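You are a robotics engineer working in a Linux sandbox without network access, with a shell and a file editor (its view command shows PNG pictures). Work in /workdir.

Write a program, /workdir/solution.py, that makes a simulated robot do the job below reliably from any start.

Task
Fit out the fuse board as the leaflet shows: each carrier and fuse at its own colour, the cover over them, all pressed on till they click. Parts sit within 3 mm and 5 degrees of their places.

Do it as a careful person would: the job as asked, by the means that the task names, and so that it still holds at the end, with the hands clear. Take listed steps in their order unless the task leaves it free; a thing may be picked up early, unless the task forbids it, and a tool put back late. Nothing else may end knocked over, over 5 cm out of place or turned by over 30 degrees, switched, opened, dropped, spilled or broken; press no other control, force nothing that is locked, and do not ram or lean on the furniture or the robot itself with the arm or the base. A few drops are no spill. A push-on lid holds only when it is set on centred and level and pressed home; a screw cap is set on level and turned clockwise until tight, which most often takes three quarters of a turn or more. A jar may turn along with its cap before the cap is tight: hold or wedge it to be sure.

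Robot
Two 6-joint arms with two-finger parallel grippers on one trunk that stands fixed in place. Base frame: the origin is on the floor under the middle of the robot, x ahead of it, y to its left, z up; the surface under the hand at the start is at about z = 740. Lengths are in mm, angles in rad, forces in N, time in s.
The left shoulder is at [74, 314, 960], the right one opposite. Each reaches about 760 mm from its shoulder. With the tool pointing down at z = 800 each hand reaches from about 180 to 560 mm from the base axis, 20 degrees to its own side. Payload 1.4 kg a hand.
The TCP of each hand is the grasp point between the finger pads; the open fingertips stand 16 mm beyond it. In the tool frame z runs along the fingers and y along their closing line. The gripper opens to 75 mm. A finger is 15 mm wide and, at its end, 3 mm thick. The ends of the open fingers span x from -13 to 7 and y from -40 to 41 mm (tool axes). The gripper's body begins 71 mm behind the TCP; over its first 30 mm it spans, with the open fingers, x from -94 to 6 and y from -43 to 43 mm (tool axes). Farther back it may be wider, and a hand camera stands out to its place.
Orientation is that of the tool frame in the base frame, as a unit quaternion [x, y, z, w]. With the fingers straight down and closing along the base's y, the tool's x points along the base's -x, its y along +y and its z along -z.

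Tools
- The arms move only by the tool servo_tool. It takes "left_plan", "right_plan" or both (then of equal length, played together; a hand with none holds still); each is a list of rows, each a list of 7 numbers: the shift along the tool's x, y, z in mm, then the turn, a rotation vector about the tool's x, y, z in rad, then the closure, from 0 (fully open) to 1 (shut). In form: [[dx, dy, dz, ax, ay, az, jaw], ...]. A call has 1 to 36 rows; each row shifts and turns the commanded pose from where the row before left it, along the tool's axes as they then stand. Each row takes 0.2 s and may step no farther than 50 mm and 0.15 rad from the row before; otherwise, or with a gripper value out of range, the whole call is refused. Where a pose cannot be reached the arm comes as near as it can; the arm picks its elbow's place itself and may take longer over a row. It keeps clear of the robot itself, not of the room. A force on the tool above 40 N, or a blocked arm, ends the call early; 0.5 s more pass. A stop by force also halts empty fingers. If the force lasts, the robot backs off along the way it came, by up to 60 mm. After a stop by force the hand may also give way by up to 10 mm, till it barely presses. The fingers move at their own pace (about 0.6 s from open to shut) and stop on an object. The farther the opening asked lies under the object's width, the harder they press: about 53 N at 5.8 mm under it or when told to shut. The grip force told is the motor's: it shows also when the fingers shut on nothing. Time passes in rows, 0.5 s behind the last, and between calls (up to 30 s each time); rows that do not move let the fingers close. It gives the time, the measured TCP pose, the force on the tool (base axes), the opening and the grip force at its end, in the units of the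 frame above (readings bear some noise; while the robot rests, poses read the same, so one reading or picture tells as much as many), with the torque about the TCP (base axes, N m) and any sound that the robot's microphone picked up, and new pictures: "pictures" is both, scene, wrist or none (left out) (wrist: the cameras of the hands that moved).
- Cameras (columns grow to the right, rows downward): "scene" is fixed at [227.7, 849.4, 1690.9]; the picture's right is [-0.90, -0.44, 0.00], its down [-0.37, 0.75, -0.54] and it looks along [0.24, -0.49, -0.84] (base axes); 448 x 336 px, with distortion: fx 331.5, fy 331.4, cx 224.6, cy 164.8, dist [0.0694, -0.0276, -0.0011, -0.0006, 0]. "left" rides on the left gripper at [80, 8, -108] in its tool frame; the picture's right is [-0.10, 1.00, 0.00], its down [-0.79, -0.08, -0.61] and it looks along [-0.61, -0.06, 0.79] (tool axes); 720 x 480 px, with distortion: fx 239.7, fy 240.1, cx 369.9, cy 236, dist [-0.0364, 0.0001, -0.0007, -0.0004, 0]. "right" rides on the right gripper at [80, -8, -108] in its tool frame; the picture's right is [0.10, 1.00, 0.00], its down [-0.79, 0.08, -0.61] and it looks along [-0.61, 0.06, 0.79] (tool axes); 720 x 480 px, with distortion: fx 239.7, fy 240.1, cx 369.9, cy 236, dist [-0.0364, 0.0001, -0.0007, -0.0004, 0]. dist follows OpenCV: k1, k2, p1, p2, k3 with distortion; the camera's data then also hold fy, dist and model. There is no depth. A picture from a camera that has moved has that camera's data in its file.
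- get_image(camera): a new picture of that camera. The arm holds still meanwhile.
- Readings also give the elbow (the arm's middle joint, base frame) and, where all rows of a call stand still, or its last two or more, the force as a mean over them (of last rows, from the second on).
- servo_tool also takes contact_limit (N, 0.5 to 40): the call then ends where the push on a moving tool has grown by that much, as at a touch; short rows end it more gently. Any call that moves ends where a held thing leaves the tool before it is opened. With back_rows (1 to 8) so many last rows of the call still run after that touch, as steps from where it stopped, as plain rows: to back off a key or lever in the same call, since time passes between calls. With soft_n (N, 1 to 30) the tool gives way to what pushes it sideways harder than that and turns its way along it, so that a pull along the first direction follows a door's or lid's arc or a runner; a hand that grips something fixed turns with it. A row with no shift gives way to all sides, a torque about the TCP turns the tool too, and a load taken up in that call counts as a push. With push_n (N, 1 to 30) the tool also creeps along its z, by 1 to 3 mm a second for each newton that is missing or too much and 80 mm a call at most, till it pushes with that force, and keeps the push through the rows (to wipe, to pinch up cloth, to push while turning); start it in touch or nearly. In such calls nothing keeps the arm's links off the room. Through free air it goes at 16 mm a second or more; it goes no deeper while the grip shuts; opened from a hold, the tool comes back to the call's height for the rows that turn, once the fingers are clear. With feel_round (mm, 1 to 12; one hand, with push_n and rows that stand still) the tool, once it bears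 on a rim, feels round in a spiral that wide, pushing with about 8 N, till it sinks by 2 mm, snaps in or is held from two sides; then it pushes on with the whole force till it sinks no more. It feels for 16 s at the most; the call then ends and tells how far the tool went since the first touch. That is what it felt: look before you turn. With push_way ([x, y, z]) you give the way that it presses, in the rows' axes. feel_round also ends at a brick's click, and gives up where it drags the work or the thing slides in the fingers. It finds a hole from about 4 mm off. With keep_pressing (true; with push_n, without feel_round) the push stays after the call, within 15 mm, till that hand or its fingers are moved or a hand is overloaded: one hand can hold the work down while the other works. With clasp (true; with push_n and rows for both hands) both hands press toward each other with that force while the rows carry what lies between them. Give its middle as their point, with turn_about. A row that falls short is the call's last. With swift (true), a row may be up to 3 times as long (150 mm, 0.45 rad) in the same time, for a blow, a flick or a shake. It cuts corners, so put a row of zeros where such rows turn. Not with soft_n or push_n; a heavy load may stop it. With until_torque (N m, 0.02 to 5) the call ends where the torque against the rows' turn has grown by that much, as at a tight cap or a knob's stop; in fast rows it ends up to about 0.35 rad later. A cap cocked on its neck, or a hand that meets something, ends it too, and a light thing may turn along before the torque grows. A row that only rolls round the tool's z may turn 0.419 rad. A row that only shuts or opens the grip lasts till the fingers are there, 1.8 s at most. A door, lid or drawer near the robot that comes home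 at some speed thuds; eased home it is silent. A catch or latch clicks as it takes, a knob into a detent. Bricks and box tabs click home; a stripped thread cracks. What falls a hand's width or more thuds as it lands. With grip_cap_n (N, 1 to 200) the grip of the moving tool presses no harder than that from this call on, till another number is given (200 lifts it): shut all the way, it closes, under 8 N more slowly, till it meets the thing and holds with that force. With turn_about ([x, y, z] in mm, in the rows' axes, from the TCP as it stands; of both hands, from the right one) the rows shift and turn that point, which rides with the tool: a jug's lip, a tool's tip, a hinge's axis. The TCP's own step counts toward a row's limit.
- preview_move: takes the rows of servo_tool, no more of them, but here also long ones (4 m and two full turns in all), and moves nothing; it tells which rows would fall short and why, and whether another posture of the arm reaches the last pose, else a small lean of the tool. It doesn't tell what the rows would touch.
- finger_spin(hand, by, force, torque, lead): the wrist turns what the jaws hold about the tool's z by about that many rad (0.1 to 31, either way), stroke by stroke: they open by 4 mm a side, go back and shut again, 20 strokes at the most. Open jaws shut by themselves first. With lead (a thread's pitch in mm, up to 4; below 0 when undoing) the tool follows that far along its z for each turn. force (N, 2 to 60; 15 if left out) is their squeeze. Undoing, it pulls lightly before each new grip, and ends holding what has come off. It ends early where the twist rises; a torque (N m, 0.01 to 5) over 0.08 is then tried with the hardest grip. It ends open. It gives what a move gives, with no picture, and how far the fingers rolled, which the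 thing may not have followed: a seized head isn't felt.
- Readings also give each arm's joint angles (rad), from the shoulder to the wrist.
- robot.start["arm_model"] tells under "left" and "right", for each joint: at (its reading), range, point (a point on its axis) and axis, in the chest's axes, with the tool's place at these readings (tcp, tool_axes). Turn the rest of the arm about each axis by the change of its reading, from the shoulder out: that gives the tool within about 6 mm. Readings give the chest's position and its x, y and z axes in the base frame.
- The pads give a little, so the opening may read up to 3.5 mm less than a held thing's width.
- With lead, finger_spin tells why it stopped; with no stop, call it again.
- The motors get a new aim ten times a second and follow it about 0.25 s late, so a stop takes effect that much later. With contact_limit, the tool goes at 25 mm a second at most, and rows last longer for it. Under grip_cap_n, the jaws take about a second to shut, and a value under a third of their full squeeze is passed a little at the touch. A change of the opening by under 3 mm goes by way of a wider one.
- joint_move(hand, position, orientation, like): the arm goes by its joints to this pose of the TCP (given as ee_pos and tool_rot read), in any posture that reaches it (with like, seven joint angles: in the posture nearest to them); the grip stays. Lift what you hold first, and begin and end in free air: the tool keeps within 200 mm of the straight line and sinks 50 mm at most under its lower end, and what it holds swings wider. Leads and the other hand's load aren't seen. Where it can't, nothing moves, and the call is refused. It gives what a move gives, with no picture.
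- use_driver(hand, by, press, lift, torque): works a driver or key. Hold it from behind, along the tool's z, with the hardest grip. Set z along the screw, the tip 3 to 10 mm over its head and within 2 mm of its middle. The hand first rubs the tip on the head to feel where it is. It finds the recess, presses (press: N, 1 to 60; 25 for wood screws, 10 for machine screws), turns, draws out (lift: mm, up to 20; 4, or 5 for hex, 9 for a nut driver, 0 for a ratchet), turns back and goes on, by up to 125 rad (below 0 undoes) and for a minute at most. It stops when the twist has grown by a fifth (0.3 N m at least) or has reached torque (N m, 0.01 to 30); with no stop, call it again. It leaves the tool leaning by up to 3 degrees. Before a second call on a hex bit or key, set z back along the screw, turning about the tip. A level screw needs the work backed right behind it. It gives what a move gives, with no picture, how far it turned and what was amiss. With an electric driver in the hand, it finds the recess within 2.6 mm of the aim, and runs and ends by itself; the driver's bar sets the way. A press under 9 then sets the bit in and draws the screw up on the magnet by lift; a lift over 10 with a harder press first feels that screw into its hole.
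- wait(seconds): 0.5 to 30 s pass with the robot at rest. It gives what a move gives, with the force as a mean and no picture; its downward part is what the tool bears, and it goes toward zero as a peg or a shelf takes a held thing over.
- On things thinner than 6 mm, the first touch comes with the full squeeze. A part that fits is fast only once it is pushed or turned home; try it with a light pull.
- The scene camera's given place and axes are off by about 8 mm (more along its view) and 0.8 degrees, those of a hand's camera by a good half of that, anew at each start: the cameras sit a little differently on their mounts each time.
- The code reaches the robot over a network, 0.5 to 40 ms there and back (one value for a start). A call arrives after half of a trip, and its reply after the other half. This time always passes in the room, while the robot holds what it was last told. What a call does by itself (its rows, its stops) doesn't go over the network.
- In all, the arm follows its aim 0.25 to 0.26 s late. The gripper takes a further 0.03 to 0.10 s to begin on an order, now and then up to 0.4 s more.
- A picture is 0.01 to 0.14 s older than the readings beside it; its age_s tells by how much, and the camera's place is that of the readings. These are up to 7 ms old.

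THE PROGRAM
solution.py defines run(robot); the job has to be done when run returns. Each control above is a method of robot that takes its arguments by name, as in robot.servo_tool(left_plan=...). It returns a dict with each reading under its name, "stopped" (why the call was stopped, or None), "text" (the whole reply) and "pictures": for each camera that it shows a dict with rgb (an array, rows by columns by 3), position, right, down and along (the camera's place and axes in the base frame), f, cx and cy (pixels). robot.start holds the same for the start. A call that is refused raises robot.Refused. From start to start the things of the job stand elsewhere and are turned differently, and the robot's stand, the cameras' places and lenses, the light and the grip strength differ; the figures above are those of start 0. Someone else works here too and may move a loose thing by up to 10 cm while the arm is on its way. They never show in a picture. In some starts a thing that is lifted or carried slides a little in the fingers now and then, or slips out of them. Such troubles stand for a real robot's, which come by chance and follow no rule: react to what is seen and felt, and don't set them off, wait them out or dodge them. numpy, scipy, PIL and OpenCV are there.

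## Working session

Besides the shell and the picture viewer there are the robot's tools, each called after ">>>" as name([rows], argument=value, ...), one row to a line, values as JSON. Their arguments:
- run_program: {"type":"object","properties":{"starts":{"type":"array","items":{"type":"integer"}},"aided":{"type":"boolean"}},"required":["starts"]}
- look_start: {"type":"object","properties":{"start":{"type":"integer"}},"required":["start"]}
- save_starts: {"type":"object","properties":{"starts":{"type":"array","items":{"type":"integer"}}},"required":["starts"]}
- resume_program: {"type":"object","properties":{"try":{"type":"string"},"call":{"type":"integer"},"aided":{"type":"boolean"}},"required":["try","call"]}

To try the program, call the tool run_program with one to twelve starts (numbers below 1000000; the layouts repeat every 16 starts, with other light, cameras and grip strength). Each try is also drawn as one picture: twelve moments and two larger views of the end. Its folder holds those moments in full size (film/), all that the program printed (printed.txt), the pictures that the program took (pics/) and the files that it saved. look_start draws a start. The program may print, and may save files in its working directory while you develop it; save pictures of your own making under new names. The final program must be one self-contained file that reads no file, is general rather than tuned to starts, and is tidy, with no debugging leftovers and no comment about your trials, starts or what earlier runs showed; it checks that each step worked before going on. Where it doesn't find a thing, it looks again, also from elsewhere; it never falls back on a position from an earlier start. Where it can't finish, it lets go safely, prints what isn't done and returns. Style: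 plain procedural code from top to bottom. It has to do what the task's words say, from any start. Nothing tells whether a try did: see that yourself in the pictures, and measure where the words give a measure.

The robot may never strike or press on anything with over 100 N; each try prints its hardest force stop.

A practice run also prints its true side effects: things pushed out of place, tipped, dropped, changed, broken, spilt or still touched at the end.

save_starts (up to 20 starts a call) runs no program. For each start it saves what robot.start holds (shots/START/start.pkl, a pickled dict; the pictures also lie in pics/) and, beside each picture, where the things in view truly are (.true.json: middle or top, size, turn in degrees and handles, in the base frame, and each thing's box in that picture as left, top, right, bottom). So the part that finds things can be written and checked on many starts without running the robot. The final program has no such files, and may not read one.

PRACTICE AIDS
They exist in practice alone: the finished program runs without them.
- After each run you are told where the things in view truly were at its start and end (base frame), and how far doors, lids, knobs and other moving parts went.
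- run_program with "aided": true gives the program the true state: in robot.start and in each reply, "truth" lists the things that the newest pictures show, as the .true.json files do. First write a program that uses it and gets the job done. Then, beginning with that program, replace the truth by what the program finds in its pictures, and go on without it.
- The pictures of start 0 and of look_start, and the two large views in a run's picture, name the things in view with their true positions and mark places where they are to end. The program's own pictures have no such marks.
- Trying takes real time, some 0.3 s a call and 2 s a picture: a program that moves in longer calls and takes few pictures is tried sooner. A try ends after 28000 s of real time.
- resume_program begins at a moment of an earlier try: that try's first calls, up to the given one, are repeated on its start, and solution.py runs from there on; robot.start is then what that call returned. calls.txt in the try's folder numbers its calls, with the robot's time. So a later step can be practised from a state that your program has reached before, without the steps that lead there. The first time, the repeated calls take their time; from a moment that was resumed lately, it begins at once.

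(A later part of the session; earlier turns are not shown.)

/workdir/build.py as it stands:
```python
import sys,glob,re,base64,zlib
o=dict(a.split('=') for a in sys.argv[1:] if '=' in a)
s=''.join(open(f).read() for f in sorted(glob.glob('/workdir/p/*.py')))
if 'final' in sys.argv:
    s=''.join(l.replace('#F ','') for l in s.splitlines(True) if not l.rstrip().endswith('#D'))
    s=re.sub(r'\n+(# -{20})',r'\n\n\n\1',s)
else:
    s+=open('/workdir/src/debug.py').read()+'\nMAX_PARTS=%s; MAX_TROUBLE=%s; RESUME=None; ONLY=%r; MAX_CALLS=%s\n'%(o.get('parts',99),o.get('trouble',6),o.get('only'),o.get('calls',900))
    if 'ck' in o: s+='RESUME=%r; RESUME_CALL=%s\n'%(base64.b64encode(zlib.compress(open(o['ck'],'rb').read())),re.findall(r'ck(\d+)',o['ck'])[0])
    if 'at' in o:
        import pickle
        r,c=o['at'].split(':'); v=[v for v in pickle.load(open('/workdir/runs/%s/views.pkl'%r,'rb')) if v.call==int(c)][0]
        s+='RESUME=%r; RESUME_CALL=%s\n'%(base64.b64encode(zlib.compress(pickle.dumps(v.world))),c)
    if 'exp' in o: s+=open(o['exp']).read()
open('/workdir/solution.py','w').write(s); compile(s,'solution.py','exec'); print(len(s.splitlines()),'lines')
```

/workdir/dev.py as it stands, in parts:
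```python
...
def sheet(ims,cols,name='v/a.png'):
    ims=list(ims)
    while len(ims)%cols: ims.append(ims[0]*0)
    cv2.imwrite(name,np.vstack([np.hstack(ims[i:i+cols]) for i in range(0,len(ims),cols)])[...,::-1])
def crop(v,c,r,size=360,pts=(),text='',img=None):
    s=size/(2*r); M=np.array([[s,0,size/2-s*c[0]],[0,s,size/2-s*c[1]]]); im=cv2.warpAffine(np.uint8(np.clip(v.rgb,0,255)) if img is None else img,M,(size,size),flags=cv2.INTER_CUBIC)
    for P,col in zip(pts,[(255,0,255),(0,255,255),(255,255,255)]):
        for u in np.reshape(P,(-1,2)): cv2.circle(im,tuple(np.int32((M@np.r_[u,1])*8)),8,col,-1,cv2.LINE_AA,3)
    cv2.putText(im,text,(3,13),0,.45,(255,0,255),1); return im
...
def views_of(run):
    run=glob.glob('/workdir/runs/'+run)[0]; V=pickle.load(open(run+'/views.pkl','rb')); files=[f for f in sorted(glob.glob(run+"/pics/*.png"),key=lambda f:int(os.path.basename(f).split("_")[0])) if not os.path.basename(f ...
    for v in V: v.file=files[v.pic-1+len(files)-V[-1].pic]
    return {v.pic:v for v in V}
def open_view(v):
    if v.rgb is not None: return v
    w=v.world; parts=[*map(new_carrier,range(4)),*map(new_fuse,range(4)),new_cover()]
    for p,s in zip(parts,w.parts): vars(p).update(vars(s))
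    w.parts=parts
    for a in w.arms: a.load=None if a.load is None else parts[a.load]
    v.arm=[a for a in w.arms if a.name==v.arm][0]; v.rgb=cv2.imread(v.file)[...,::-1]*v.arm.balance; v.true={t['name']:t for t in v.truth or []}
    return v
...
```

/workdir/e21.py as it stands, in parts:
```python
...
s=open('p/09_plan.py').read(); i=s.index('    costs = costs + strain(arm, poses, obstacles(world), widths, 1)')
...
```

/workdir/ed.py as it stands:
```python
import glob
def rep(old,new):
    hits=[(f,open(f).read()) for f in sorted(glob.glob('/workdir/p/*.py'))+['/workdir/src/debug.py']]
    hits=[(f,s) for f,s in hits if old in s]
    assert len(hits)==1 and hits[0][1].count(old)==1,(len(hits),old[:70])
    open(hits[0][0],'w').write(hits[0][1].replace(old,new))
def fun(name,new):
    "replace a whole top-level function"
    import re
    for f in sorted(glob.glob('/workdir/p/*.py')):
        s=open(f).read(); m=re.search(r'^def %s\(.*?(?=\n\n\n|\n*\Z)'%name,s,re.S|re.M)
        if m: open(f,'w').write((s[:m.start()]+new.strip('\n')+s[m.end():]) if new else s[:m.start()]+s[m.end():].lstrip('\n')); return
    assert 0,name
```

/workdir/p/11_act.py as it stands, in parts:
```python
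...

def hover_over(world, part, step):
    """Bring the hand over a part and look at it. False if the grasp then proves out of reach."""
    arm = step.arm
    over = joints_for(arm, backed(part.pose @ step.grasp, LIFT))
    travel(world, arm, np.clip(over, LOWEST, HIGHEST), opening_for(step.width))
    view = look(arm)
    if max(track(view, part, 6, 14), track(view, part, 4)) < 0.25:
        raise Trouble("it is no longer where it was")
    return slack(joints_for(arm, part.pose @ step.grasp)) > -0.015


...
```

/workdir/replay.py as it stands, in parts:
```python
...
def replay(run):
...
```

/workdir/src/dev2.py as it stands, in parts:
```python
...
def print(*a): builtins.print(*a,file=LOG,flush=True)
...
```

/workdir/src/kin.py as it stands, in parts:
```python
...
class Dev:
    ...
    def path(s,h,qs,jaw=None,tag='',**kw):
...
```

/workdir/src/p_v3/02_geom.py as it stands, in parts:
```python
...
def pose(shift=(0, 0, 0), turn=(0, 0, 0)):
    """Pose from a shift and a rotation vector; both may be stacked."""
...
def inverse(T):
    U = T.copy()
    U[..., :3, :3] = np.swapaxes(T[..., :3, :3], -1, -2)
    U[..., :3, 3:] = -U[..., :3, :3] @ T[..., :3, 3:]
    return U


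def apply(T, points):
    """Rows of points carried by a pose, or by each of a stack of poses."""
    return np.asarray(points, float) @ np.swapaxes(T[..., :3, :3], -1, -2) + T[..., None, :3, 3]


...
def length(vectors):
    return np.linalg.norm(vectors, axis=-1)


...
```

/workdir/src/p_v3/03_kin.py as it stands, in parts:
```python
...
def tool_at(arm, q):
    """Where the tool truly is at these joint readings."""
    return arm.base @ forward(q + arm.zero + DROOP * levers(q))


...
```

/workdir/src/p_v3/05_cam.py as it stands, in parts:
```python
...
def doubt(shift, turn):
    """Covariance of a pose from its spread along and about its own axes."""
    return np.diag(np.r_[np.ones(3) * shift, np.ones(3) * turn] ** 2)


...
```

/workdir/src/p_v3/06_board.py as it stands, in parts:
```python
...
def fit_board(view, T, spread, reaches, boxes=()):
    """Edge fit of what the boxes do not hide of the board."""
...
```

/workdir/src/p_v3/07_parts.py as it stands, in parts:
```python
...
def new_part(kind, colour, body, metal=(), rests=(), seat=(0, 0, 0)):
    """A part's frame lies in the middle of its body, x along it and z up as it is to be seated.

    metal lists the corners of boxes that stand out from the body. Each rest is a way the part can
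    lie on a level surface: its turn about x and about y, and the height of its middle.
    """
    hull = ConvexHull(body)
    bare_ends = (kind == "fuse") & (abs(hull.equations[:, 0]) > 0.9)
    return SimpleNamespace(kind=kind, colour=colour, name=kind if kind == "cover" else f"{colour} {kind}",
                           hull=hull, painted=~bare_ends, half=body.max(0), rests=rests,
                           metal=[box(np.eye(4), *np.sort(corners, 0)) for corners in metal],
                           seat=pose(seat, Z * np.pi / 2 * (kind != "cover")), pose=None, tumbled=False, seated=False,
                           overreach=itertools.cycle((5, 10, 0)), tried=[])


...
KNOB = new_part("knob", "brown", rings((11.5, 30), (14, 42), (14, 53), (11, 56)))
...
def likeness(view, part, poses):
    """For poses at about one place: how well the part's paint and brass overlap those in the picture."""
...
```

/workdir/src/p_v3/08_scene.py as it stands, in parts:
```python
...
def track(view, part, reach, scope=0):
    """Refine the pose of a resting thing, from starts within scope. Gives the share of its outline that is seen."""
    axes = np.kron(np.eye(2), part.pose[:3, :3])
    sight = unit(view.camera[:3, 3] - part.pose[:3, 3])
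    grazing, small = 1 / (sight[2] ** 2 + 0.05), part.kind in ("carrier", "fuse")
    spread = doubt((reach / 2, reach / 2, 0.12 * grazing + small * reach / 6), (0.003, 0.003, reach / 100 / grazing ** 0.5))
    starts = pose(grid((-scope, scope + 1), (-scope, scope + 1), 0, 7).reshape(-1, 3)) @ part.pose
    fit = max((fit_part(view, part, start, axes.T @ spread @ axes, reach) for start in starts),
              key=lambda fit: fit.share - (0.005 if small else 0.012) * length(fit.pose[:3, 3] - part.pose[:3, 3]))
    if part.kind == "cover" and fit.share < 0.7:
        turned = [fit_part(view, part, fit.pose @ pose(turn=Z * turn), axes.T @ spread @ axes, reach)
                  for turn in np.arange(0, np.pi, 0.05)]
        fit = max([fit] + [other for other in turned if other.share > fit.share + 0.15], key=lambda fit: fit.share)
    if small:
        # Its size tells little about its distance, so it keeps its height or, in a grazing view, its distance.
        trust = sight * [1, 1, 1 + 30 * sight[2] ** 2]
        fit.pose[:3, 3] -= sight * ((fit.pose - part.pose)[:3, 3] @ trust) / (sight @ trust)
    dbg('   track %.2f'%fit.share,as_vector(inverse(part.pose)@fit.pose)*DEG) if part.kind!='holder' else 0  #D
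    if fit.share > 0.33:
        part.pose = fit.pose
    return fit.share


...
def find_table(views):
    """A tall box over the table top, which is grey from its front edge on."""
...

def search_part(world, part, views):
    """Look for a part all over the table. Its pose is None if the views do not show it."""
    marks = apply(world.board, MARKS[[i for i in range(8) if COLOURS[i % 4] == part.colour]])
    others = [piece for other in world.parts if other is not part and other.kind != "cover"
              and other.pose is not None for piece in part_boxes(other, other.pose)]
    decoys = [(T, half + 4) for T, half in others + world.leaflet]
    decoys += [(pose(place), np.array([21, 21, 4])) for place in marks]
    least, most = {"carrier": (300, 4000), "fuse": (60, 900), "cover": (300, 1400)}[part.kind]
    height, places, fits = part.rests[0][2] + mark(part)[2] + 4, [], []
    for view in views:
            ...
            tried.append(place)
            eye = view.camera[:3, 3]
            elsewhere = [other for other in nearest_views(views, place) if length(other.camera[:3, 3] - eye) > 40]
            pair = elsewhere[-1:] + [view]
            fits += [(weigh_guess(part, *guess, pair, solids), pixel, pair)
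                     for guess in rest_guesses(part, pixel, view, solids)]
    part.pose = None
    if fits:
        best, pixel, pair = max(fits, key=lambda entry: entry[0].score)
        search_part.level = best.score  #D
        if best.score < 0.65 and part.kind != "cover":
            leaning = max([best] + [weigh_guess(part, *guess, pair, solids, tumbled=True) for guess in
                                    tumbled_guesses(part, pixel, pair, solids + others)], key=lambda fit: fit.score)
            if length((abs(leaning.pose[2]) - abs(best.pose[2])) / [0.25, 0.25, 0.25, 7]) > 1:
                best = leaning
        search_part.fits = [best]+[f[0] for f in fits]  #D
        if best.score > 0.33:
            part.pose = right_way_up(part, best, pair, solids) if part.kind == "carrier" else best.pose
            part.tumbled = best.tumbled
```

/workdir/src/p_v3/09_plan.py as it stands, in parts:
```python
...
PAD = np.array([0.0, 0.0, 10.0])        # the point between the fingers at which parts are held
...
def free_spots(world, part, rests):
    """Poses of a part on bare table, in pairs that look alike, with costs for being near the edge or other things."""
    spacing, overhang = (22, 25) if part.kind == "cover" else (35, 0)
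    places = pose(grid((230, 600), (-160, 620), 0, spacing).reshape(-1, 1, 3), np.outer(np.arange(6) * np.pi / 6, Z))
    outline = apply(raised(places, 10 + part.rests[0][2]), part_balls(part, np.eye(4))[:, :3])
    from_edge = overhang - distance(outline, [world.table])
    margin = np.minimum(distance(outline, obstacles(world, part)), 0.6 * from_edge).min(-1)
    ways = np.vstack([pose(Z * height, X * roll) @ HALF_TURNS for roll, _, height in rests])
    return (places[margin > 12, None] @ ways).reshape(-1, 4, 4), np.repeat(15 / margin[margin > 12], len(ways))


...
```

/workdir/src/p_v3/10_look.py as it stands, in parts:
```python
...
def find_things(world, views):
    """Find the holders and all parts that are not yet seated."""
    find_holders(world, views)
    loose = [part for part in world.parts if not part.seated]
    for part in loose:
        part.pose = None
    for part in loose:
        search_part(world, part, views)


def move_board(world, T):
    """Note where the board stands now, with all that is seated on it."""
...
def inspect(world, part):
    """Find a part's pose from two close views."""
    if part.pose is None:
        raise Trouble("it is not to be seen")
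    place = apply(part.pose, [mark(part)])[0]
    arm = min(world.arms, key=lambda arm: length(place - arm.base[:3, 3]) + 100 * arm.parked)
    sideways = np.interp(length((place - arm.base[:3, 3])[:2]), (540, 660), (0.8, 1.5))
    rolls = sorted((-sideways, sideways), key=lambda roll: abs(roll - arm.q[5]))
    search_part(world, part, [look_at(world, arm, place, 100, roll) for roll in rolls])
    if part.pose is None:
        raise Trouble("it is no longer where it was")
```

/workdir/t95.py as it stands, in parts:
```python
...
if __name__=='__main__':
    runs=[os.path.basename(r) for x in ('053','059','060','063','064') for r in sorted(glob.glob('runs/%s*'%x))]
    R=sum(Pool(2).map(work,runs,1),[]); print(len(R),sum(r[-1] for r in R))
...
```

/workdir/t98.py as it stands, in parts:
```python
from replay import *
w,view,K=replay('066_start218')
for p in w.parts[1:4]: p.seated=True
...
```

View /workdir/v/a.png

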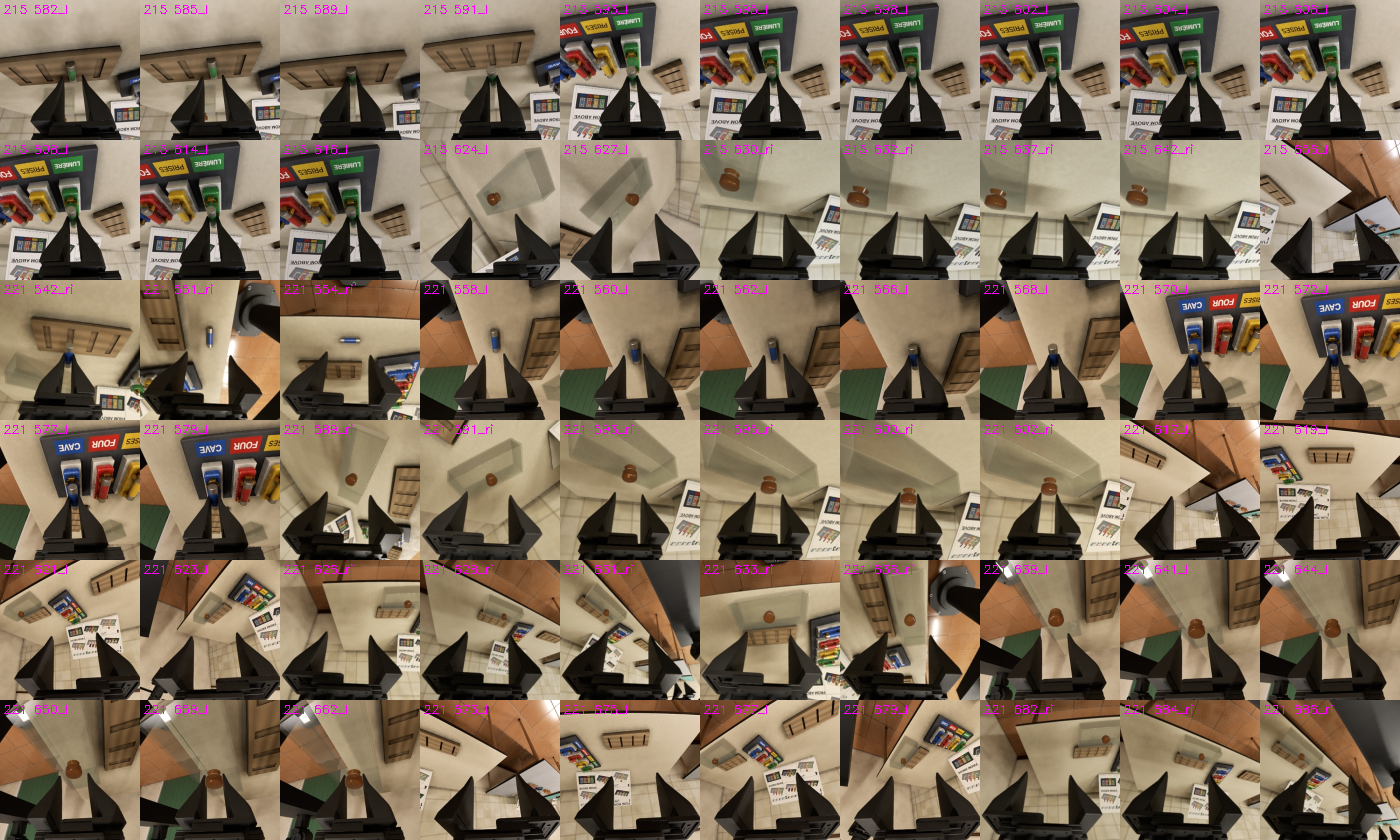

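```bash
cd /workdir && ls runs/066_start214/pics/*right.png | xargs -n1 basename | cut -d_ -f1 | tr '\n' ' '; cat > t100.py <<'EOF'
from replay import *
w,view,K=replay('066_start214')
R=[k for k in K[15:] if view(k).arm.name=='right']; i=[K.index(k) for k in R if K[K.index(k)+1] in R and K[K.index(k)+2] in R and view(k).q[1]<0][0]; print(K[i])
sheet([crop(view(k),(370,200),120,200,text=str(k)) for k in K[i-58:i-3:4]],7)
EOF
python3 t100.py
```

```text
000 017 020 022 025 028 029 032 033 036 199 201 204 207 209 366 368 370 371 373 375 379 382 384 385 387 394 396 397 404 407 409 411 415 419 421 505 507 509 511 515 519 521 568 570 572 574 576 579 580 591 592 594 199
```

View /workdir/v/a.png

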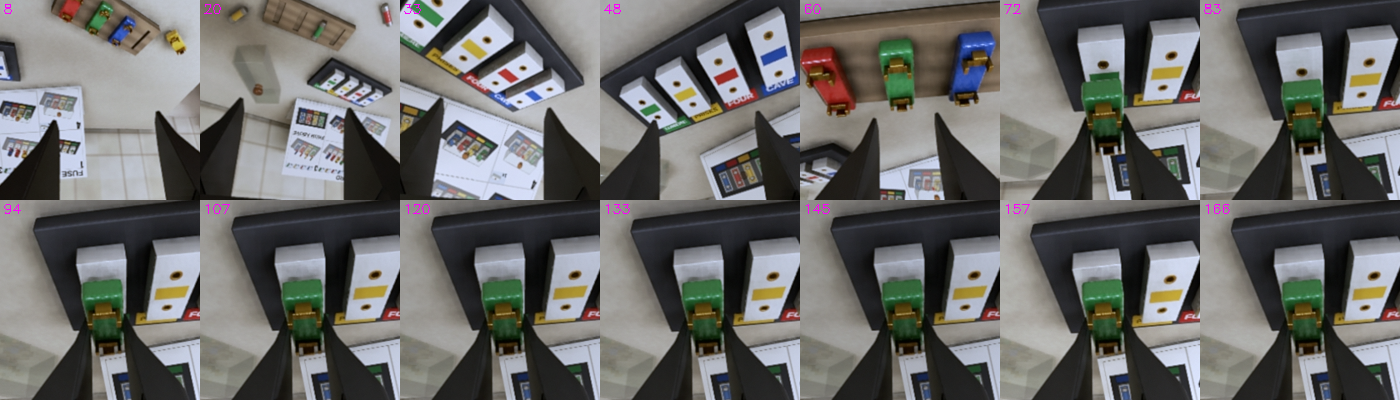

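```bash
cd /workdir && cat > t100.py <<'EOF'
from replay import *
w,view,K=replay('066_start214'); a=w.arms[0]; s=''
for k in K:
    if 60<=k<190 or 210<k<250:
        v=view(k); T=tool_at(v.arm,v.q); f=fit_board(v,w.board,doubt(4,.012),(10,6,4,3,2)); p=apply(inverse(f.pose if f.share>.5 else w.board)@T,[PAD])[0]
        s+='%d%s(%.1f %.1f %.1f) '%(k,v.arm.name[0],*(p-[-81,0,0]))
        if k in(94,240): print(v.q,np.degrees(np.arcsin(T[2,:2])))
print(s)
sheet([crop(view(k),(370,220),70,200,text=str(k)) for k in K if 62<k<100 or 164<k<182 or 210<k<218][:21],7)
EOF
python3 t100.py
```

```text
[-0.55  1.17  0.65  0.95 -0.16 -0.52] [-19.97   0.43]
60l(387.3 169.0 77.3) 62l(383.7 165.7 44.6) 67l(382.5 169.1 28.6) 69l(382.6 170.2 77.1) 72l(-1.2 2.7 86.2) 74l(-1.4 2.1 71.8) 78l(0.2 4.7 64.7) 81l(0.1 4.5 64.7) 83l(-0.3 3.9 81.3) 86l(-0.8 2.4 65.0) 89l(-0.8 2.4 64.7) 91l(-0.9 2.3 64.6) 94l(-0.9 2.2 64.6) 97l(-0.5 3.1 77.0) 100l(0.1 1.9 64.9) 104l(0.0 1.7 64.7) 107l(-0.0 1.5 64.7) 110l(0.7 3.0 78.1) 112l(0.4 1.9 64.8) 115l(0.4 1.8 64.7) 120l(0.3 1.6 64.6) 123l(0.4 2.0 82.2) 126l(1.3 3.4 64.8) 130l(1.2 3.2 64.7) 133l(1.1 2.9 64.7) 135l(1.8 4.3 79.8) 139l(0.2 1.1 67.8) 142l(0.7 1.9 64.7) 145l(0.6 1.8 64.6) 149l(1.2 3.0 80.4) 152l(2.6 6.1 64.8) 155l(2.5 5.9 64.7) 157l(2.5 5.9 64.7) 159l(2.5 5.8 64.7) 161l(1.3 3.7 87.1) 163l(0.9 2.7 65.1) 166l(0.6 2.4 64.6) 170l(0.7 2.4 64.6) 189l(456.3 379.0 329.3) 213l(28.2 129.0 71.0) 215l(27.9 132.8 36.0) 222l(27.7 132.0 21.7) 224l(29.4 134.9 67.9) 227l(-0.7 2.7 82.3) 229l(0.3 2.5 62.9) 232l(-0.3 0.1 63.4) 235l(-0.3 -0.1 51.3) 243l(570.8 149.8 109.6) 245l(578.0 143.2 108.2) 247l(584.2 142.7 73.2) 249l(582.7 145.6 36.2) 
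```

View /workdir/v/a.png

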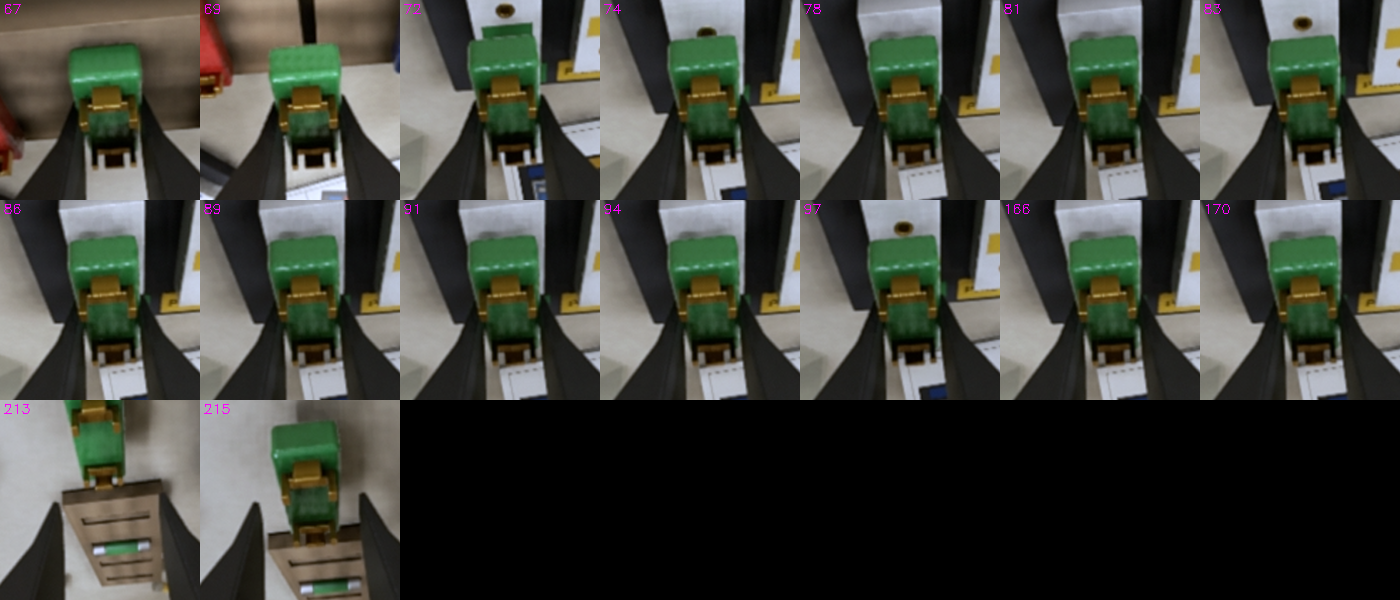

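```bash
cd /workdir && cat > t101.py <<'EOF'
from replay import *
R=[]
for run in [os.path.basename(r) for x in ('049','053','059','060') for r in sorted(glob.glob('runs/%s*'%x))]:
    V=views_of(run); K=sorted(V)
    for k,n in zip(K,K[1:]):
        if V[k].where in('hover_over','line_up') and all(p.seated for p in V[k].world.parts[:8]):
            v=open_view(V[k]); T=V[n].world.parts[8].pose
            R.append((round(float(likeness(v,KNOB,T[None])[0]),2),run[-3:],k,V[n].where))
print(len(R),sorted(R)[:14])
w,view,K=replay('066_start215'); p=w.parts[8]; search_part(w,p,[view(624),view(627)]); v=view(630); track(v,p,6,14); print(likeness(v,KNOB,p.pose[None]))
EOF
python3 t101.py
```

```text
176 [(0.52, '171', 166, 'line_up'), (0.57, '141', 357, 'hover_over'), (0.59, '141', 359, 'line_up'), (0.61, '170', 220, 'line_up'), (0.63, '143', 139, 'hover_over'), (0.63, '171', 180, 'line_up'), (0.65, '177', 212, 'line_up'), (0.68, '141', 361, 'pick_up'), (0.68, '171', 182, 'line_up'), (0.68, '171', 183, 'look_around'), (0.69, '141', 360, 'line_up'), (0.71, '191', 122, 'pick_up'), (0.72, '140', 208, 'hover_over'), (0.73, '135', 318, 'hover_over')]
   track 0.44 [  4.8  -12.72  -0.06   0.02  -0.02   0.96]
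[0.]
```

```bash
cd /workdir && cat > e42.py <<'EOF'
from ed import *
rep('''    if part.kind == "cover" and fit.share < 0.7:
''','''    if part.kind == "cover" and likeness(view, KNOB, fit.pose[None])[0] < 0.2:
        return 0.0
    if part.kind == "cover" and fit.share < 0.7:
''')
rep('''def search_part(world, part, views):
    """Look for a part all over the table. Its pose is None if the views do not show it."""''','''def search_part(world, part, views, least_score):
    """Look for a part all over the table. Its pose is None if nothing in the views is like enough."""''')
rep('''        best, pixel, pair = max(fits, key=lambda entry: entry[0].score)
''','''        best, pixel, pair = max(fits, key=lambda entry: entry[0].score - 0.08 * min(
            sum(length(entry[0].pose[:2, 3] - place) < 30 for place in part.sought), 3))
''')
rep('if best.score > 0.33:','if best.score > least_score:')
rep('tried=[])','tried=[], sought=[])')
rep('''    """Find the holders and all parts that are not yet seated."""''','''    """Find the holders and all parts that are not yet seated; a faint likeness will do until they are inspected."""''')
rep('''        search_part(world, part, views)
''','''        search_part(world, part, views, 0.12)
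''')
rep('''for roll in rolls])
    if part.pose is None:
''','''for roll in rolls], 0.33)
    if part.pose is None:
        part.sought.append(place[:2])
''')
rep('''        best, pixel, pair = max(fits, key=lambda entry: entry[0].score - 0.08 * min(
            sum(length(entry[0].pose[:2, 3] - place) < 30 for place in part.sought), 3))
''','''        in_vain = np.array([sum(length(fit.pose[:2, 3] - place) < 30 for place in part.sought) for fit, _, _ in fits])
        best, pixel, pair = fits[np.argmax([fit.score for fit, _, _ in fits] - 0.08 * np.minimum(in_vain, 3))]
''')
rep('''    spacing, overhang = (22, 25) if part.kind == "cover" else (35, 0)''','''    spacing, overhang, wanted = {"carrier": (35, 0, 30), "fuse": (35, 0, 15), "cover": (22, 25, 15)}[part.kind]''')
rep('np.repeat(15 / margin[margin > 12], len(ways))','np.repeat(wanted / margin[margin > 12], len(ways))')
EOF
python3 e42.py; cat > t96.py <<'EOF'
from replay import *
w,view,K=replay('066_start218')
for p in w.parts[1:4]: p.seated=True
move_board(w,w.board); w.parts[0].sought=[np.array([100.,100])]
for first in (452,473,494,602):
    i=K.index(first); V=[view(k) for k in K[i:i+7]]; w.table=find_table(V); find_things(w,V); print([None if p.pose is None else p.pose[:3,3].round().astype(int).tolist() for p in w.parts if not p.seated])
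w,view,K=replay('066_start215'); p=w.parts[8]; search_part(w,p,[view(624),view(627)],.33); v=view(630); print(track(v,p,6,14),track(view(627),p,6,14))
EOF
python3 t96.py; grep -n "search_part(" p/*.py
```

```text
[[440, 415, 37], [436, 72, 7], [505, -126, 7], [435, 128, 7], [421, -51, 7], [675, 49, 30]]
[[466, 440, 14], [437, 73, 7], [505, -124, 7], [436, 128, 7], [421, -50, 7], [675, 49, 30]]
[[469, 442, 10], [437, 72, 7], [505, -124, 7], [436, 128, 7], [421, -51, 7], [675, 49, 30]]
[[469, 442, 10], [436, 73, 7], [505, -126, 7], [436, 129, 7], [422, -50, 7], [675, 50, 30]]
   track 1.00 [-2.95 -0.35  0.89 -0.04  0.18  0.04]
0.0 1.0
p/08_scene.py:131:def search_part(world, part, views, least_score):
p/10_look.py:116:        search_part(world, part, views, 0.12)
p/10_look.py:151:    search_part(world, part, [look_at(world, arm, place, 100, roll) for roll in rolls], 0.33)
```

```bash
cd /workdir && python3 build.py final && python3 chk.py; cp solution.py src/final_v4.py; cp -r p src/p_v4; grep -n "dbg\|#D\|#F\|note(" solution.py
```

```text
1819 lines
unused globals set()
attrs never read set() {None}
long []
[]
```

>>> run_program(starts=[223,224,225,226,228,229,230,231,234,235,237,243])

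```text
start 223: the program ran to its end; ended at 854 s after 400 calls; force stops 0; side effects: none; picture: runs/068_start223/film.png
truly, at the start (base frame, mm): slate fuse board middle [434.0, 273.0, 758.0], turned -170.0 degrees; green fuse carrier middle [409.0, 490.0, 769.0], turned -84.0 degrees; green fuse middle [302.0, -38.0, 757.0], turned -67.0 degrees; yellow fuse carrier middle [508.0, 601.0, 761.0], turned -4.0 degrees; yellow fuse middle [339.0, -126.0, 757.0], turned -67.0 degrees; red fuse carrier middle [512.0, 431.0, 761.0], turned 159.0 degrees; red fuse middle [478.0, 105.0, 747.0], turned -54.0 degrees; blue fuse carrier middle [403.0, 550.0, 769.0], turned -84.0 degrees; blue fuse middle [321.0, -82.0, 757.0], turned -67.0 degrees; clear fuse cover middle [628.0, -34.0, 783.0], turned 134.0 degrees; fuse holder middle [312.0, -60.0, 747.0], turned -67.0 degrees; carrier holder middle [406.0, 520.0, 751.0], turned -84.0 degrees
truly, at the end (base frame, mm): slate fuse board middle [434.0, 273.0, 758.0], turned -170.0 degrees; green fuse carrier middle [515.0, 276.0, 784.0], turned -170.0 degrees; green fuse middle [515.0, 277.0, 804.0], turned -170.0 degrees; yellow fuse carrier middle [462.0, 267.0, 784.0], turned -170.0 degrees; yellow fuse middle [462.0, 267.0, 804.0], turned 10.0 degrees; red fuse carrier middle [409.0, 258.0, 784.0], turned 10.0 degrees; red fuse middle [409.0, 258.0, 804.0], turned -170.0 degrees; blue fuse carrier middle [356.0, 249.0, 784.0], turned -170.0 degrees; blue fuse middle [355.0, 250.0, 804.0], turned -170.0 degrees; clear fuse cover middle [435.0, 263.0, 802.0], turned -171.0 degrees; carrier holder middle [406.0, 520.0, 751.0], turned -84.0 degrees

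start 224: the program ran to its end; ended at 1041 s after 574 calls; force stops 0; side effects: none; picture: runs/068_start224/film.png
truly, at the start (base frame, mm): slate fuse board middle [442.0, 283.0, 758.0], turned 15.0 degrees; green fuse carrier middle [414.0, 485.0, 769.0], turned -101.0 degrees; green fuse middle [354.0, -16.0, 757.0], turned -85.0 degrees; yellow fuse carrier middle [341.0, 657.0, 761.0], turned 56.0 degrees; yellow fuse middle [532.0, -21.0, 747.0], turned 67.0 degrees; red fuse carrier middle [451.0, 423.0, 769.0], turned -92.0 degrees; red fuse middle [342.0, 131.0, 747.0], turned -51.0 degrees; blue fuse carrier middle [496.0, 540.0, 769.0], turned -97.0 degrees; blue fuse middle [359.0, -64.0, 757.0], turned -85.0 degrees; clear fuse cover middle [604.0, -140.0, 783.0], turned -22.0 degrees; fuse holder middle [357.0, -41.0, 747.0], turned -85.0 degrees; carrier holder middle [455.0, 512.0, 751.0], turned -92.0 degrees
truly, at the end (base frame, mm): slate fuse board middle [442.0, 283.0, 758.0], turned 15.0 degrees; green fuse carrier middle [361.0, 271.0, 784.0], turned -165.0 degrees; green fuse middle [361.0, 271.0, 804.0], turned -165.0 degrees; yellow fuse carrier middle [413.0, 285.0, 784.0], turned 15.0 degrees; yellow fuse middle [414.0, 284.0, 804.0], turned 15.0 degrees; red fuse carrier middle [466.0, 299.0, 784.0], turned -165.0 degrees; red fuse middle [466.0, 298.0, 804.0], turned -165.0 degrees; blue fuse carrier middle [518.0, 314.0, 784.0], turned -165.0 degrees; blue fuse middle [518.0, 314.0, 804.0], turned -165.0 degrees; clear fuse cover middle [440.0, 292.0, 802.0], turned 16.0 degrees; carrier holder middle [455.0, 512.0, 751.0], turned -92.0 degrees

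start 225: the program ran to its end; ended at 851 s after 421 calls; force stops 0; side effects: none; picture: runs/068_start225/film.png
truly, at the start (base frame, mm): slate fuse board middle [511.0, 257.0, 758.0], turned 26.0 degrees; green fuse carrier middle [481.0, 576.0, 769.0], turned -77.0 degrees; green fuse middle [347.0, 30.0, 747.0], turned -86.0 degrees; yellow fuse carrier middle [635.0, 566.0, 761.0], turned -117.0 degrees; yellow fuse middle [407.0, -113.0, 747.0], turned 95.0 degrees; red fuse carrier middle [562.0, 438.0, 761.0], turned 80.0 degrees; red fuse middle [368.0, 81.0, 747.0], turned 51.0 degrees; blue fuse carrier middle [468.0, 634.0, 769.0], turned -77.0 degrees; blue fuse middle [472.0, 1.0, 757.0], turned -95.0 degrees; clear fuse cover middle [618.0, 14.0, 783.0], turned -79.0 degrees; carrier holder middle [475.0, 605.0, 751.0], turned -77.0 degrees
truly, at the end (base frame, mm): slate fuse board middle [511.0, 257.0, 758.0], turned 26.0 degrees; green fuse carrier middle [434.0, 230.0, 784.0], turned -154.0 degrees; green fuse middle [433.0, 230.0, 804.0], turned -154.0 degrees; yellow fuse carrier middle [482.0, 254.0, 784.0], turned 26.0 degrees; yellow fuse middle [482.0, 254.0, 804.0], turned 26.0 degrees; red fuse carrier middle [531.0, 278.0, 784.0], turned 26.0 degrees; red fuse middle [530.0, 278.0, 804.0], turned 26.0 degrees; blue fuse carrier middle [579.0, 302.0, 784.0], turned -154.0 degrees; blue fuse middle [579.0, 301.0, 804.0], turned -154.0 degrees; clear fuse cover middle [506.0, 265.0, 802.0], turned -154.0 degrees

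start 226: the program ran to its end; ended at 1001 s after 480 calls; force stops 0; side effects: none; picture: runs/068_start226/film.png
truly, at the start (base frame, mm): slate fuse board middle [560.0, 151.0, 758.0], turned -89.0 degrees; green fuse carrier middle [594.0, 446.0, 769.0], turned -95.0 degrees; green fuse middle [515.0, -105.0, 757.0], turned -90.0 degrees; yellow fuse carrier middle [465.0, 458.0, 761.0], turned 127.0 degrees; yellow fuse middle [427.0, -253.0, 747.0], turned -93.0 degrees; red fuse carrier middle [554.0, 376.0, 769.0], turned -140.0 degrees; red fuse middle [428.0, 87.0, 747.0], turned 42.0 degrees; blue fuse carrier middle [599.0, 506.0, 769.0], turned -95.0 degrees; blue fuse middle [421.0, -191.0, 747.0], turned -81.0 degrees; clear fuse cover middle [643.0, -210.0, 783.0], turned -101.0 degrees; carrier holder middle [596.0, 476.0, 751.0], turned -95.0 degrees
truly, at the end (base frame, mm): slate fuse board middle [560.0, 151.0, 758.0], turned -89.0 degrees; green fuse carrier middle [567.0, 233.0, 784.0], turned -89.0 degrees; green fuse middle [566.0, 233.0, 805.0], turned 91.0 degrees; yellow fuse carrier middle [568.0, 179.0, 784.0], turned 91.0 degrees; yellow fuse middle [568.0, 179.0, 805.0], turned 91.0 degrees; red fuse carrier middle [569.0, 125.0, 784.0], turned -89.0 degrees; red fuse middle [569.0, 125.0, 804.0], turned 91.0 degrees; blue fuse carrier middle [570.0, 71.0, 784.0], turned -89.0 degrees; blue fuse middle [570.0, 71.0, 804.0], turned 92.0 degrees; clear fuse cover middle [569.0, 152.0, 802.0], turned -89.0 degrees

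start 228: the program ran to its end; ended at 3532 s after 1383 calls; force stops 0; side effects: fb cover on the floor; picture: runs/068_start228/film.png
truly, at the start (base frame, mm): slate fuse board middle [505.0, 171.0, 758.0], turned -2.0 degrees; green fuse carrier middle [598.0, 352.0, 769.0], turned -105.0 degrees; green fuse middle [370.0, -125.0, 747.0], turned 125.0 degrees; yellow fuse carrier middle [400.0, 480.0, 761.0], turned 126.0 degrees; yellow fuse middle [503.0, -183.0, 757.0], turned -76.0 degrees; red fuse carrier middle [436.0, 293.0, 761.0], turned 42.0 degrees; red fuse middle [347.0, 39.0, 747.0], turned 14.0 degrees; blue fuse carrier middle [614.0, 410.0, 769.0], turned -105.0 degrees; blue fuse middle [492.0, -137.0, 757.0], turned -76.0 degrees; clear fuse cover middle [640.0, -73.0, 783.0], turned -93.0 degrees; fuse holder middle [486.0, -114.0, 747.0], turned -76.0 degrees; carrier holder middle [606.0, 381.0, 751.0], turned -105.0 degrees
truly, at the end (base frame, mm): slate fuse board middle [505.0, 171.0, 758.0], turned -2.0 degrees; green fuse carrier middle [424.0, 184.0, 784.0], turned 178.0 degrees; green fuse middle [424.0, 185.0, 804.0], turned -2.0 degrees; yellow fuse carrier middle [478.0, 182.0, 784.0], turned 178.0 degrees; yellow fuse middle [478.0, 182.0, 804.0], turned 178.0 degrees; red fuse carrier middle [532.0, 180.0, 784.0], turned -2.0 degrees; red fuse middle [532.0, 180.0, 804.0], turned 178.0 degrees; blue fuse carrier middle [586.0, 177.0, 784.0], turned 178.0 degrees; blue fuse middle [586.0, 178.0, 804.0], turned 178.0 degrees; clear fuse cover middle [442.0, 186.0, 41.0], turned 13.0 degrees
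blue carrier: the fingers did not close on it squarely; looking again
blue carrier: it slipped out of the fingers; looking again
yellow carrier: it is no longer where it was; looking again
cover: it slipped out of the fingers; looking again
cover: it is no longer where it was; looking again
cover: it is no longer where it was; looking again
cover: it is no longer where it was; looking again
cover: it is no longer where it was; looking again
cover: it is no longer where it was; looking again
cover: it is no longer where it was; looking again
cover: it is no longer where it was; looking again
cover: it is not to be seen; looking again
cover: it is not to be seen; looking again
cover: it is no longer where it was; looking again
cover: it is no longer where it was; looking again
cover: it is not to be seen; looking again
cover: it is not to be seen; looking again
cover: it is no longer where it was; looking again
cover: it is not to be seen; looking again
cover: it is not to be seen; looking again
cover: it is not to be seen; looking again
cover: it is not to be seen; looking again
cover: it is not to be seen; looking again
cover: it is no longer where it was; looking again
cover: it is not to be seen; looking again
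cover: it is not to be seen; looking again
cover: it is not to be seen; looking again
cover: it is not to be seen; looking again
cover: it is not to be seen; looking again
cover: it is not to be seen; looking again
cover: it is no longer where it was; looking again
cover: it is not to be seen; looking again
Giving up: a cover could not be seated. Not seated: cover

start 229: the program ran to its end; ended at 1193 s after 568 calls; force stops 0; side effects: none; picture: runs/068_start229/film.png
truly, at the start (base frame, mm): slate fuse board middle [552.0, 182.0, 758.0], turned -42.0 degrees; green fuse carrier middle [513.0, 481.0, 769.0], turned -78.0 degrees; green fuse middle [429.0, -100.0, 747.0], turned 179.0 degrees; yellow fuse carrier middle [442.0, 642.0, 753.0], turned 132.0 degrees; yellow fuse middle [382.0, -246.0, 747.0], turned -47.0 degrees; red fuse carrier middle [571.0, 352.0, 761.0], turned -104.0 degrees; red fuse middle [464.0, 5.0, 747.0], turned 94.0 degrees; blue fuse carrier middle [501.0, 540.0, 769.0], turned -78.0 degrees; blue fuse middle [501.0, -160.0, 757.0], turned -97.0 degrees; clear fuse cover middle [692.0, -147.0, 783.0], turned 145.0 degrees; fuse holder middle [504.0, -137.0, 747.0], turned -97.0 degrees; carrier holder middle [507.0, 511.0, 751.0], turned -78.0 degrees
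truly, at the end (base frame, mm): slate fuse board middle [552.0, 182.0, 758.0], turned -42.0 degrees; green fuse carrier middle [497.0, 243.0, 784.0], turned -42.0 degrees; green fuse middle [497.0, 242.0, 804.0], turned -42.0 degrees; yellow fuse carrier middle [538.0, 207.0, 784.0], turned 138.0 degrees; yellow fuse middle [539.0, 208.0, 804.0], turned -42.0 degrees; red fuse carrier middle [578.0, 171.0, 784.0], turned -42.0 degrees; red fuse middle [579.0, 172.0, 804.0], turned 138.0 degrees; blue fuse carrier middle [619.0, 136.0, 784.0], turned 138.0 degrees; blue fuse middle [618.0, 135.0, 804.0], turned 138.0 degrees; clear fuse cover middle [558.0, 189.0, 802.0], turned -42.0 degrees

start 230: the program ran to its end; ended at 991 s after 496 calls; force stops 0; side effects: none; picture: runs/068_start230/film.png
truly, at the start (base frame, mm): slate fuse board middle [560.0, 96.0, 758.0], turned 88.0 degrees; green fuse carrier middle [393.0, 404.0, 769.0], turned -113.0 degrees; green fuse middle [426.0, -107.0, 757.0], turned -86.0 degrees; yellow fuse carrier middle [432.0, 607.0, 761.0], turned 142.0 degrees; yellow fuse middle [490.0, -280.0, 747.0], turned 61.0 degrees; red fuse carrier middle [370.0, 349.0, 769.0], turned -113.0 degrees; red fuse middle [325.0, -1.0, 747.0], turned -31.0 degrees; blue fuse carrier middle [417.0, 460.0, 769.0], turned -113.0 degrees; blue fuse middle [346.0, -240.0, 747.0], turned 166.0 degrees; clear fuse cover middle [653.0, -175.0, 783.0], turned 33.0 degrees; carrier holder middle [405.0, 432.0, 751.0], turned -113.0 degrees; fuse holder middle [428.0, -132.0, 747.0], turned -86.0 degrees
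truly, at the end (base frame, mm): slate fuse board middle [560.0, 96.0, 758.0], turned 88.0 degrees; green fuse carrier middle [546.0, 15.0, 784.0], turned -92.0 degrees; green fuse middle [546.0, 15.0, 804.0], turned -92.0 degrees; yellow fuse carrier middle [549.0, 69.0, 784.0], turned 88.0 degrees; yellow fuse middle [548.0, 69.0, 804.0], turned -92.0 degrees; red fuse carrier middle [551.0, 123.0, 784.0], turned -92.0 degrees; red fuse middle [551.0, 123.0, 804.0], turned 88.0 degrees; blue fuse carrier middle [553.0, 177.0, 784.0], turned -92.0 degrees; blue fuse middle [553.0, 177.0, 804.0], turned -92.0 degrees; clear fuse cover middle [550.0, 96.0, 802.0], turned 88.0 degrees; carrier holder middle [405.0, 432.0, 751.0], turned -113.0 degrees; fuse holder middle [428.0, -132.0, 747.0], turned -86.0 degrees

start 231: the program ran to its end; ended at 1589 s after 732 calls; force stops 0; side effects: none; picture: runs/068_start231/film.png
truly, at the start (base frame, mm): slate fuse board middle [513.0, 183.0, 758.0], turned -66.0 degrees; green fuse carrier middle [572.0, 447.0, 769.0], turned -126.0 degrees; green fuse middle [465.0, -55.0, 757.0], turned -90.0 degrees; yellow fuse carrier middle [570.0, 673.0, 761.0], turned 83.0 degrees; yellow fuse middle [492.0, -240.0, 747.0], turned 170.0 degrees; red fuse carrier middle [537.0, 399.0, 769.0], turned -126.0 degrees; red fuse middle [358.0, 49.0, 747.0], turned 112.0 degrees; blue fuse carrier middle [608.0, 496.0, 769.0], turned -126.0 degrees; blue fuse middle [465.0, -103.0, 757.0], turned -90.0 degrees; clear fuse cover middle [651.0, -110.0, 783.0], turned -6.0 degrees; fuse holder middle [465.0, -80.0, 747.0], turned -90.0 degrees; carrier holder middle [590.0, 471.0, 751.0], turned -126.0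 degrees
truly, at the end (base frame, mm): slate fuse board middle [513.0, 183.0, 758.0], turned -66.0 degrees; green fuse carrier middle [488.0, 261.0, 784.0], turned -66.0 degrees; green fuse middle [488.0, 260.0, 804.0], turned -66.0 degrees; yellow fuse carrier middle [510.0, 211.0, 784.0], turned 114.0 degrees; yellow fuse middle [511.0, 212.0, 804.0], turned -66.0 degrees; red fuse carrier middle [533.0, 162.0, 784.0], turned -66.0 degrees; red fuse middle [532.0, 162.0, 804.0], turned 114.0 degrees; blue fuse carrier middle [555.0, 113.0, 784.0], turned 114.0 degrees; blue fuse middle [554.0, 113.0, 804.0], turned 114.0 degrees; clear fuse cover middle [522.0, 187.0, 802.0], turned 114.0 degrees
yellow carrier: it slipped out of the fingers; looking again
green carrier: it slipped out of the fingers; looking again

start 234: the program ran to its end; ended at 1819 s after 929 calls; force stops 0; side effects: none; picture: runs/068_start234/film.png
truly, at the start (base frame, mm): slate fuse board middle [516.0, 269.0, 758.0], turned -6.0 degrees; green fuse carrier middle [430.0, 493.0, 761.0], turned 2.0 degrees; green fuse middle [437.0, 72.0, 747.0], turned 119.0 degrees; yellow fuse carrier middle [644.0, 755.0, 761.0], turned 63.0 degrees; yellow fuse middle [504.0, -124.0, 747.0], turned 130.0 degrees; red fuse carrier middle [499.0, 474.0, 761.0], turned 86.0 degrees; red fuse middle [436.0, 128.0, 747.0], turned -57.0 degrees; blue fuse carrier middle [637.0, 533.0, 769.0], turned -70.0 degrees; blue fuse middle [420.0, -52.0, 747.0], turned 102.0 degrees; clear fuse cover middle [673.0, 51.0, 783.0], turned 80.0 degrees; fuse holder middle [515.0, 20.0, 747.0], turned -90.0 degrees
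truly, at the end (base frame, mm): slate fuse board middle [516.0, 269.0, 758.0], turned -6.0 degrees; green fuse carrier middle [436.0, 287.0, 784.0], turned 174.0 degrees; green fuse middle [437.0, 288.0, 804.0], turned 174.0 degrees; yellow fuse carrier middle [490.0, 281.0, 784.0], turned -6.0 degrees; yellow fuse middle [490.0, 280.0, 805.0], turned -6.0 degrees; red fuse carrier middle [544.0, 275.0, 784.0], turned 174.0 degrees; red fuse middle [544.0, 276.0, 804.0], turned -6.0 degrees; blue fuse carrier middle [598.0, 270.0, 784.0], turned 174.0 degrees; blue fuse middle [598.0, 271.0, 804.0], turned 174.0 degrees; clear fuse cover middle [517.0, 278.0, 802.0], turned -6.0 degrees
yellow fuse: it did not click home; looking again

start 235: the program ran to its end; ended at 1076 s after 486 calls; force stops 0; side effects: none; picture: runs/068_start235/film.png
truly, at the start (base frame, mm): slate fuse board middle [499.0, 253.0, 758.0], turned -95.0 degrees; green fuse carrier middle [489.0, 518.0, 769.0], turned -112.0 degrees; green fuse middle [554.0, -6.0, 747.0], turned -132.0 degrees; yellow fuse carrier middle [576.0, 674.0, 753.0], turned -113.0 degrees; yellow fuse middle [371.0, -77.0, 747.0], turned 71.0 degrees; red fuse carrier middle [466.0, 463.0, 769.0], turned -112.0 degrees; red fuse middle [360.0, 125.0, 747.0], turned -10.0 degrees; blue fuse carrier middle [511.0, 574.0, 769.0], turned -112.0 degrees; blue fuse middle [400.0, 8.0, 747.0], turned -30.0 degrees; clear fuse cover middle [725.0, -4.0, 783.0], turned -98.0 degrees; fuse holder middle [465.0, -30.0, 747.0], turned -90.0 degrees; carrier holder middle [500.0, 546.0, 751.0], turned -112.0 degrees
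truly, at the end (base frame, mm): slate fuse board middle [499.0, 253.0, 758.0], turned -95.0 degrees; green fuse carrier middle [515.0, 333.0, 784.0], turned -95.0 degrees; green fuse middle [514.0, 333.0, 804.0], turned -95.0 degrees; yellow fuse carrier middle [510.0, 279.0, 784.0], turned -95.0 degrees; yellow fuse middle [510.0, 279.0, 804.0], turned 85.0 degrees; red fuse carrier middle [505.0, 225.0, 784.0], turned -95.0 degrees; red fuse middle [504.0, 225.0, 804.0], turned 85.0 degrees; blue fuse carrier middle [500.0, 171.0, 784.0], turned -95.0 degrees; blue fuse middle [499.0, 171.0, 804.0], turned 85.0 degrees; clear fuse cover middle [508.0, 252.0, 802.0], turned -95.0 degrees
yellow carrier: it is no longer where it was; looking again

start 237: the program ran to its end; ended at 1545 s after 777 calls; force stops 0; side effects: none; picture: runs/068_start237/film.png
truly, at the start (base frame, mm): slate fuse board middle [570.0, 157.0, 758.0], turned -168.0 degrees; green fuse carrier middle [477.0, 407.0, 769.0], turned -86.0 degrees; green fuse middle [517.0, -53.0, 757.0], turned -89.0 degrees; yellow fuse carrier middle [619.0, 630.0, 761.0], turned 159.0 degrees; yellow fuse middle [422.0, -109.0, 747.0], turned -123.0 degrees; red fuse carrier middle [481.0, 347.0, 769.0], turned -86.0 degrees; red fuse middle [432.0, 14.0, 747.0], turned -178.0 degrees; blue fuse carrier middle [429.0, 459.0, 768.0], turned 103.0 degrees; blue fuse middle [517.0, -101.0, 757.0], turned -89.0 degrees; clear fuse cover middle [662.0, -169.0, 783.0], turned 66.0 degrees; fuse holder middle [517.0, -77.0, 747.0], turned -89.0 degrees; carrier holder middle [475.0, 437.0, 751.0], turned -86.0 degrees
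truly, at the end (base frame, mm): slate fuse board middle [570.0, 157.0, 758.0], turned -168.0 degrees; green fuse carrier middle [652.0, 164.0, 784.0], turned -168.0 degrees; green fuse middle [652.0, 164.0, 804.0], turned 10.0 degrees; yellow fuse carrier middle [599.0, 153.0, 784.0], turned -168.0 degrees; yellow fuse middle [599.0, 154.0, 804.0], turned -169.0 degrees; red fuse carrier middle [546.0, 143.0, 784.0], turned -168.0 degrees; red fuse middle [546.0, 143.0, 804.0], turned -169.0 degrees; blue fuse carrier middle [493.0, 132.0, 784.0], turned 12.0 degrees; blue fuse middle [493.0, 133.0, 804.0], turned 12.0 degrees; clear fuse cover middle [572.0, 148.0, 802.0], turned -168.0 degrees; carrier holder middle [475.0, 437.0, 751.0], turned -86.0 degrees
green carrier: it sits askew between the fingers; looking again

start 243: the program ran to its end; ended at 1564 s after 772 calls; force stops 0; side effects: none; picture: runs/068_start243/film.png
truly, at the start (base frame, mm): slate fuse board middle [651.0, 199.0, 758.0], turned 106.0 degrees; green fuse carrier middle [454.0, 439.0, 769.0], turned -104.0 degrees; green fuse middle [449.0, 14.0, 747.0], turned -170.0 degrees; yellow fuse carrier middle [748.0, 580.0, 761.0], turned 105.0 degrees; yellow fuse middle [425.0, -143.0, 747.0], turned -16.0 degrees; red fuse carrier middle [440.0, 380.0, 769.0], turned -104.0 degrees; red fuse middle [444.0, 100.0, 747.0], turned -78.0 degrees; blue fuse carrier middle [666.0, 383.0, 761.0], turned 70.0 degrees; blue fuse middle [515.0, -103.0, 757.0], turned -90.0 degrees; clear fuse cover middle [685.0, -175.0, 783.0], turned 28.0 degrees; fuse holder middle [515.0, -80.0, 747.0], turned -90.0 degrees; carrier holder middle [462.0, 468.0, 751.0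], turned -104.0 degrees
truly, at the end (base frame, mm): slate fuse board middle [651.0, 199.0, 758.0], turned 106.0 degrees; green fuse carrier middle [664.0, 118.0, 784.0], turned -74.0 degrees; green fuse middle [664.0, 118.0, 804.0], turned -78.0 degrees; yellow fuse carrier middle [649.0, 170.0, 784.0], turned -74.0 degrees; yellow fuse middle [648.0, 170.0, 804.0], turned 106.0 degrees; red fuse carrier middle [634.0, 222.0, 784.0], turned -74.0 degrees; red fuse middle [634.0, 222.0, 804.0], turned -73.0 degrees; blue fuse carrier middle [619.0, 274.0, 784.0], turned 106.0 degrees; blue fuse middle [618.0, 274.0, 804.0], turned 106.0 degrees; clear fuse cover middle [642.0, 196.0, 802.0], turned 106.0 degrees; carrier holder middle [462.0, 468.0, 751.0], turned -104.0 degrees
green fuse: it is no longer where it was; looking again
```

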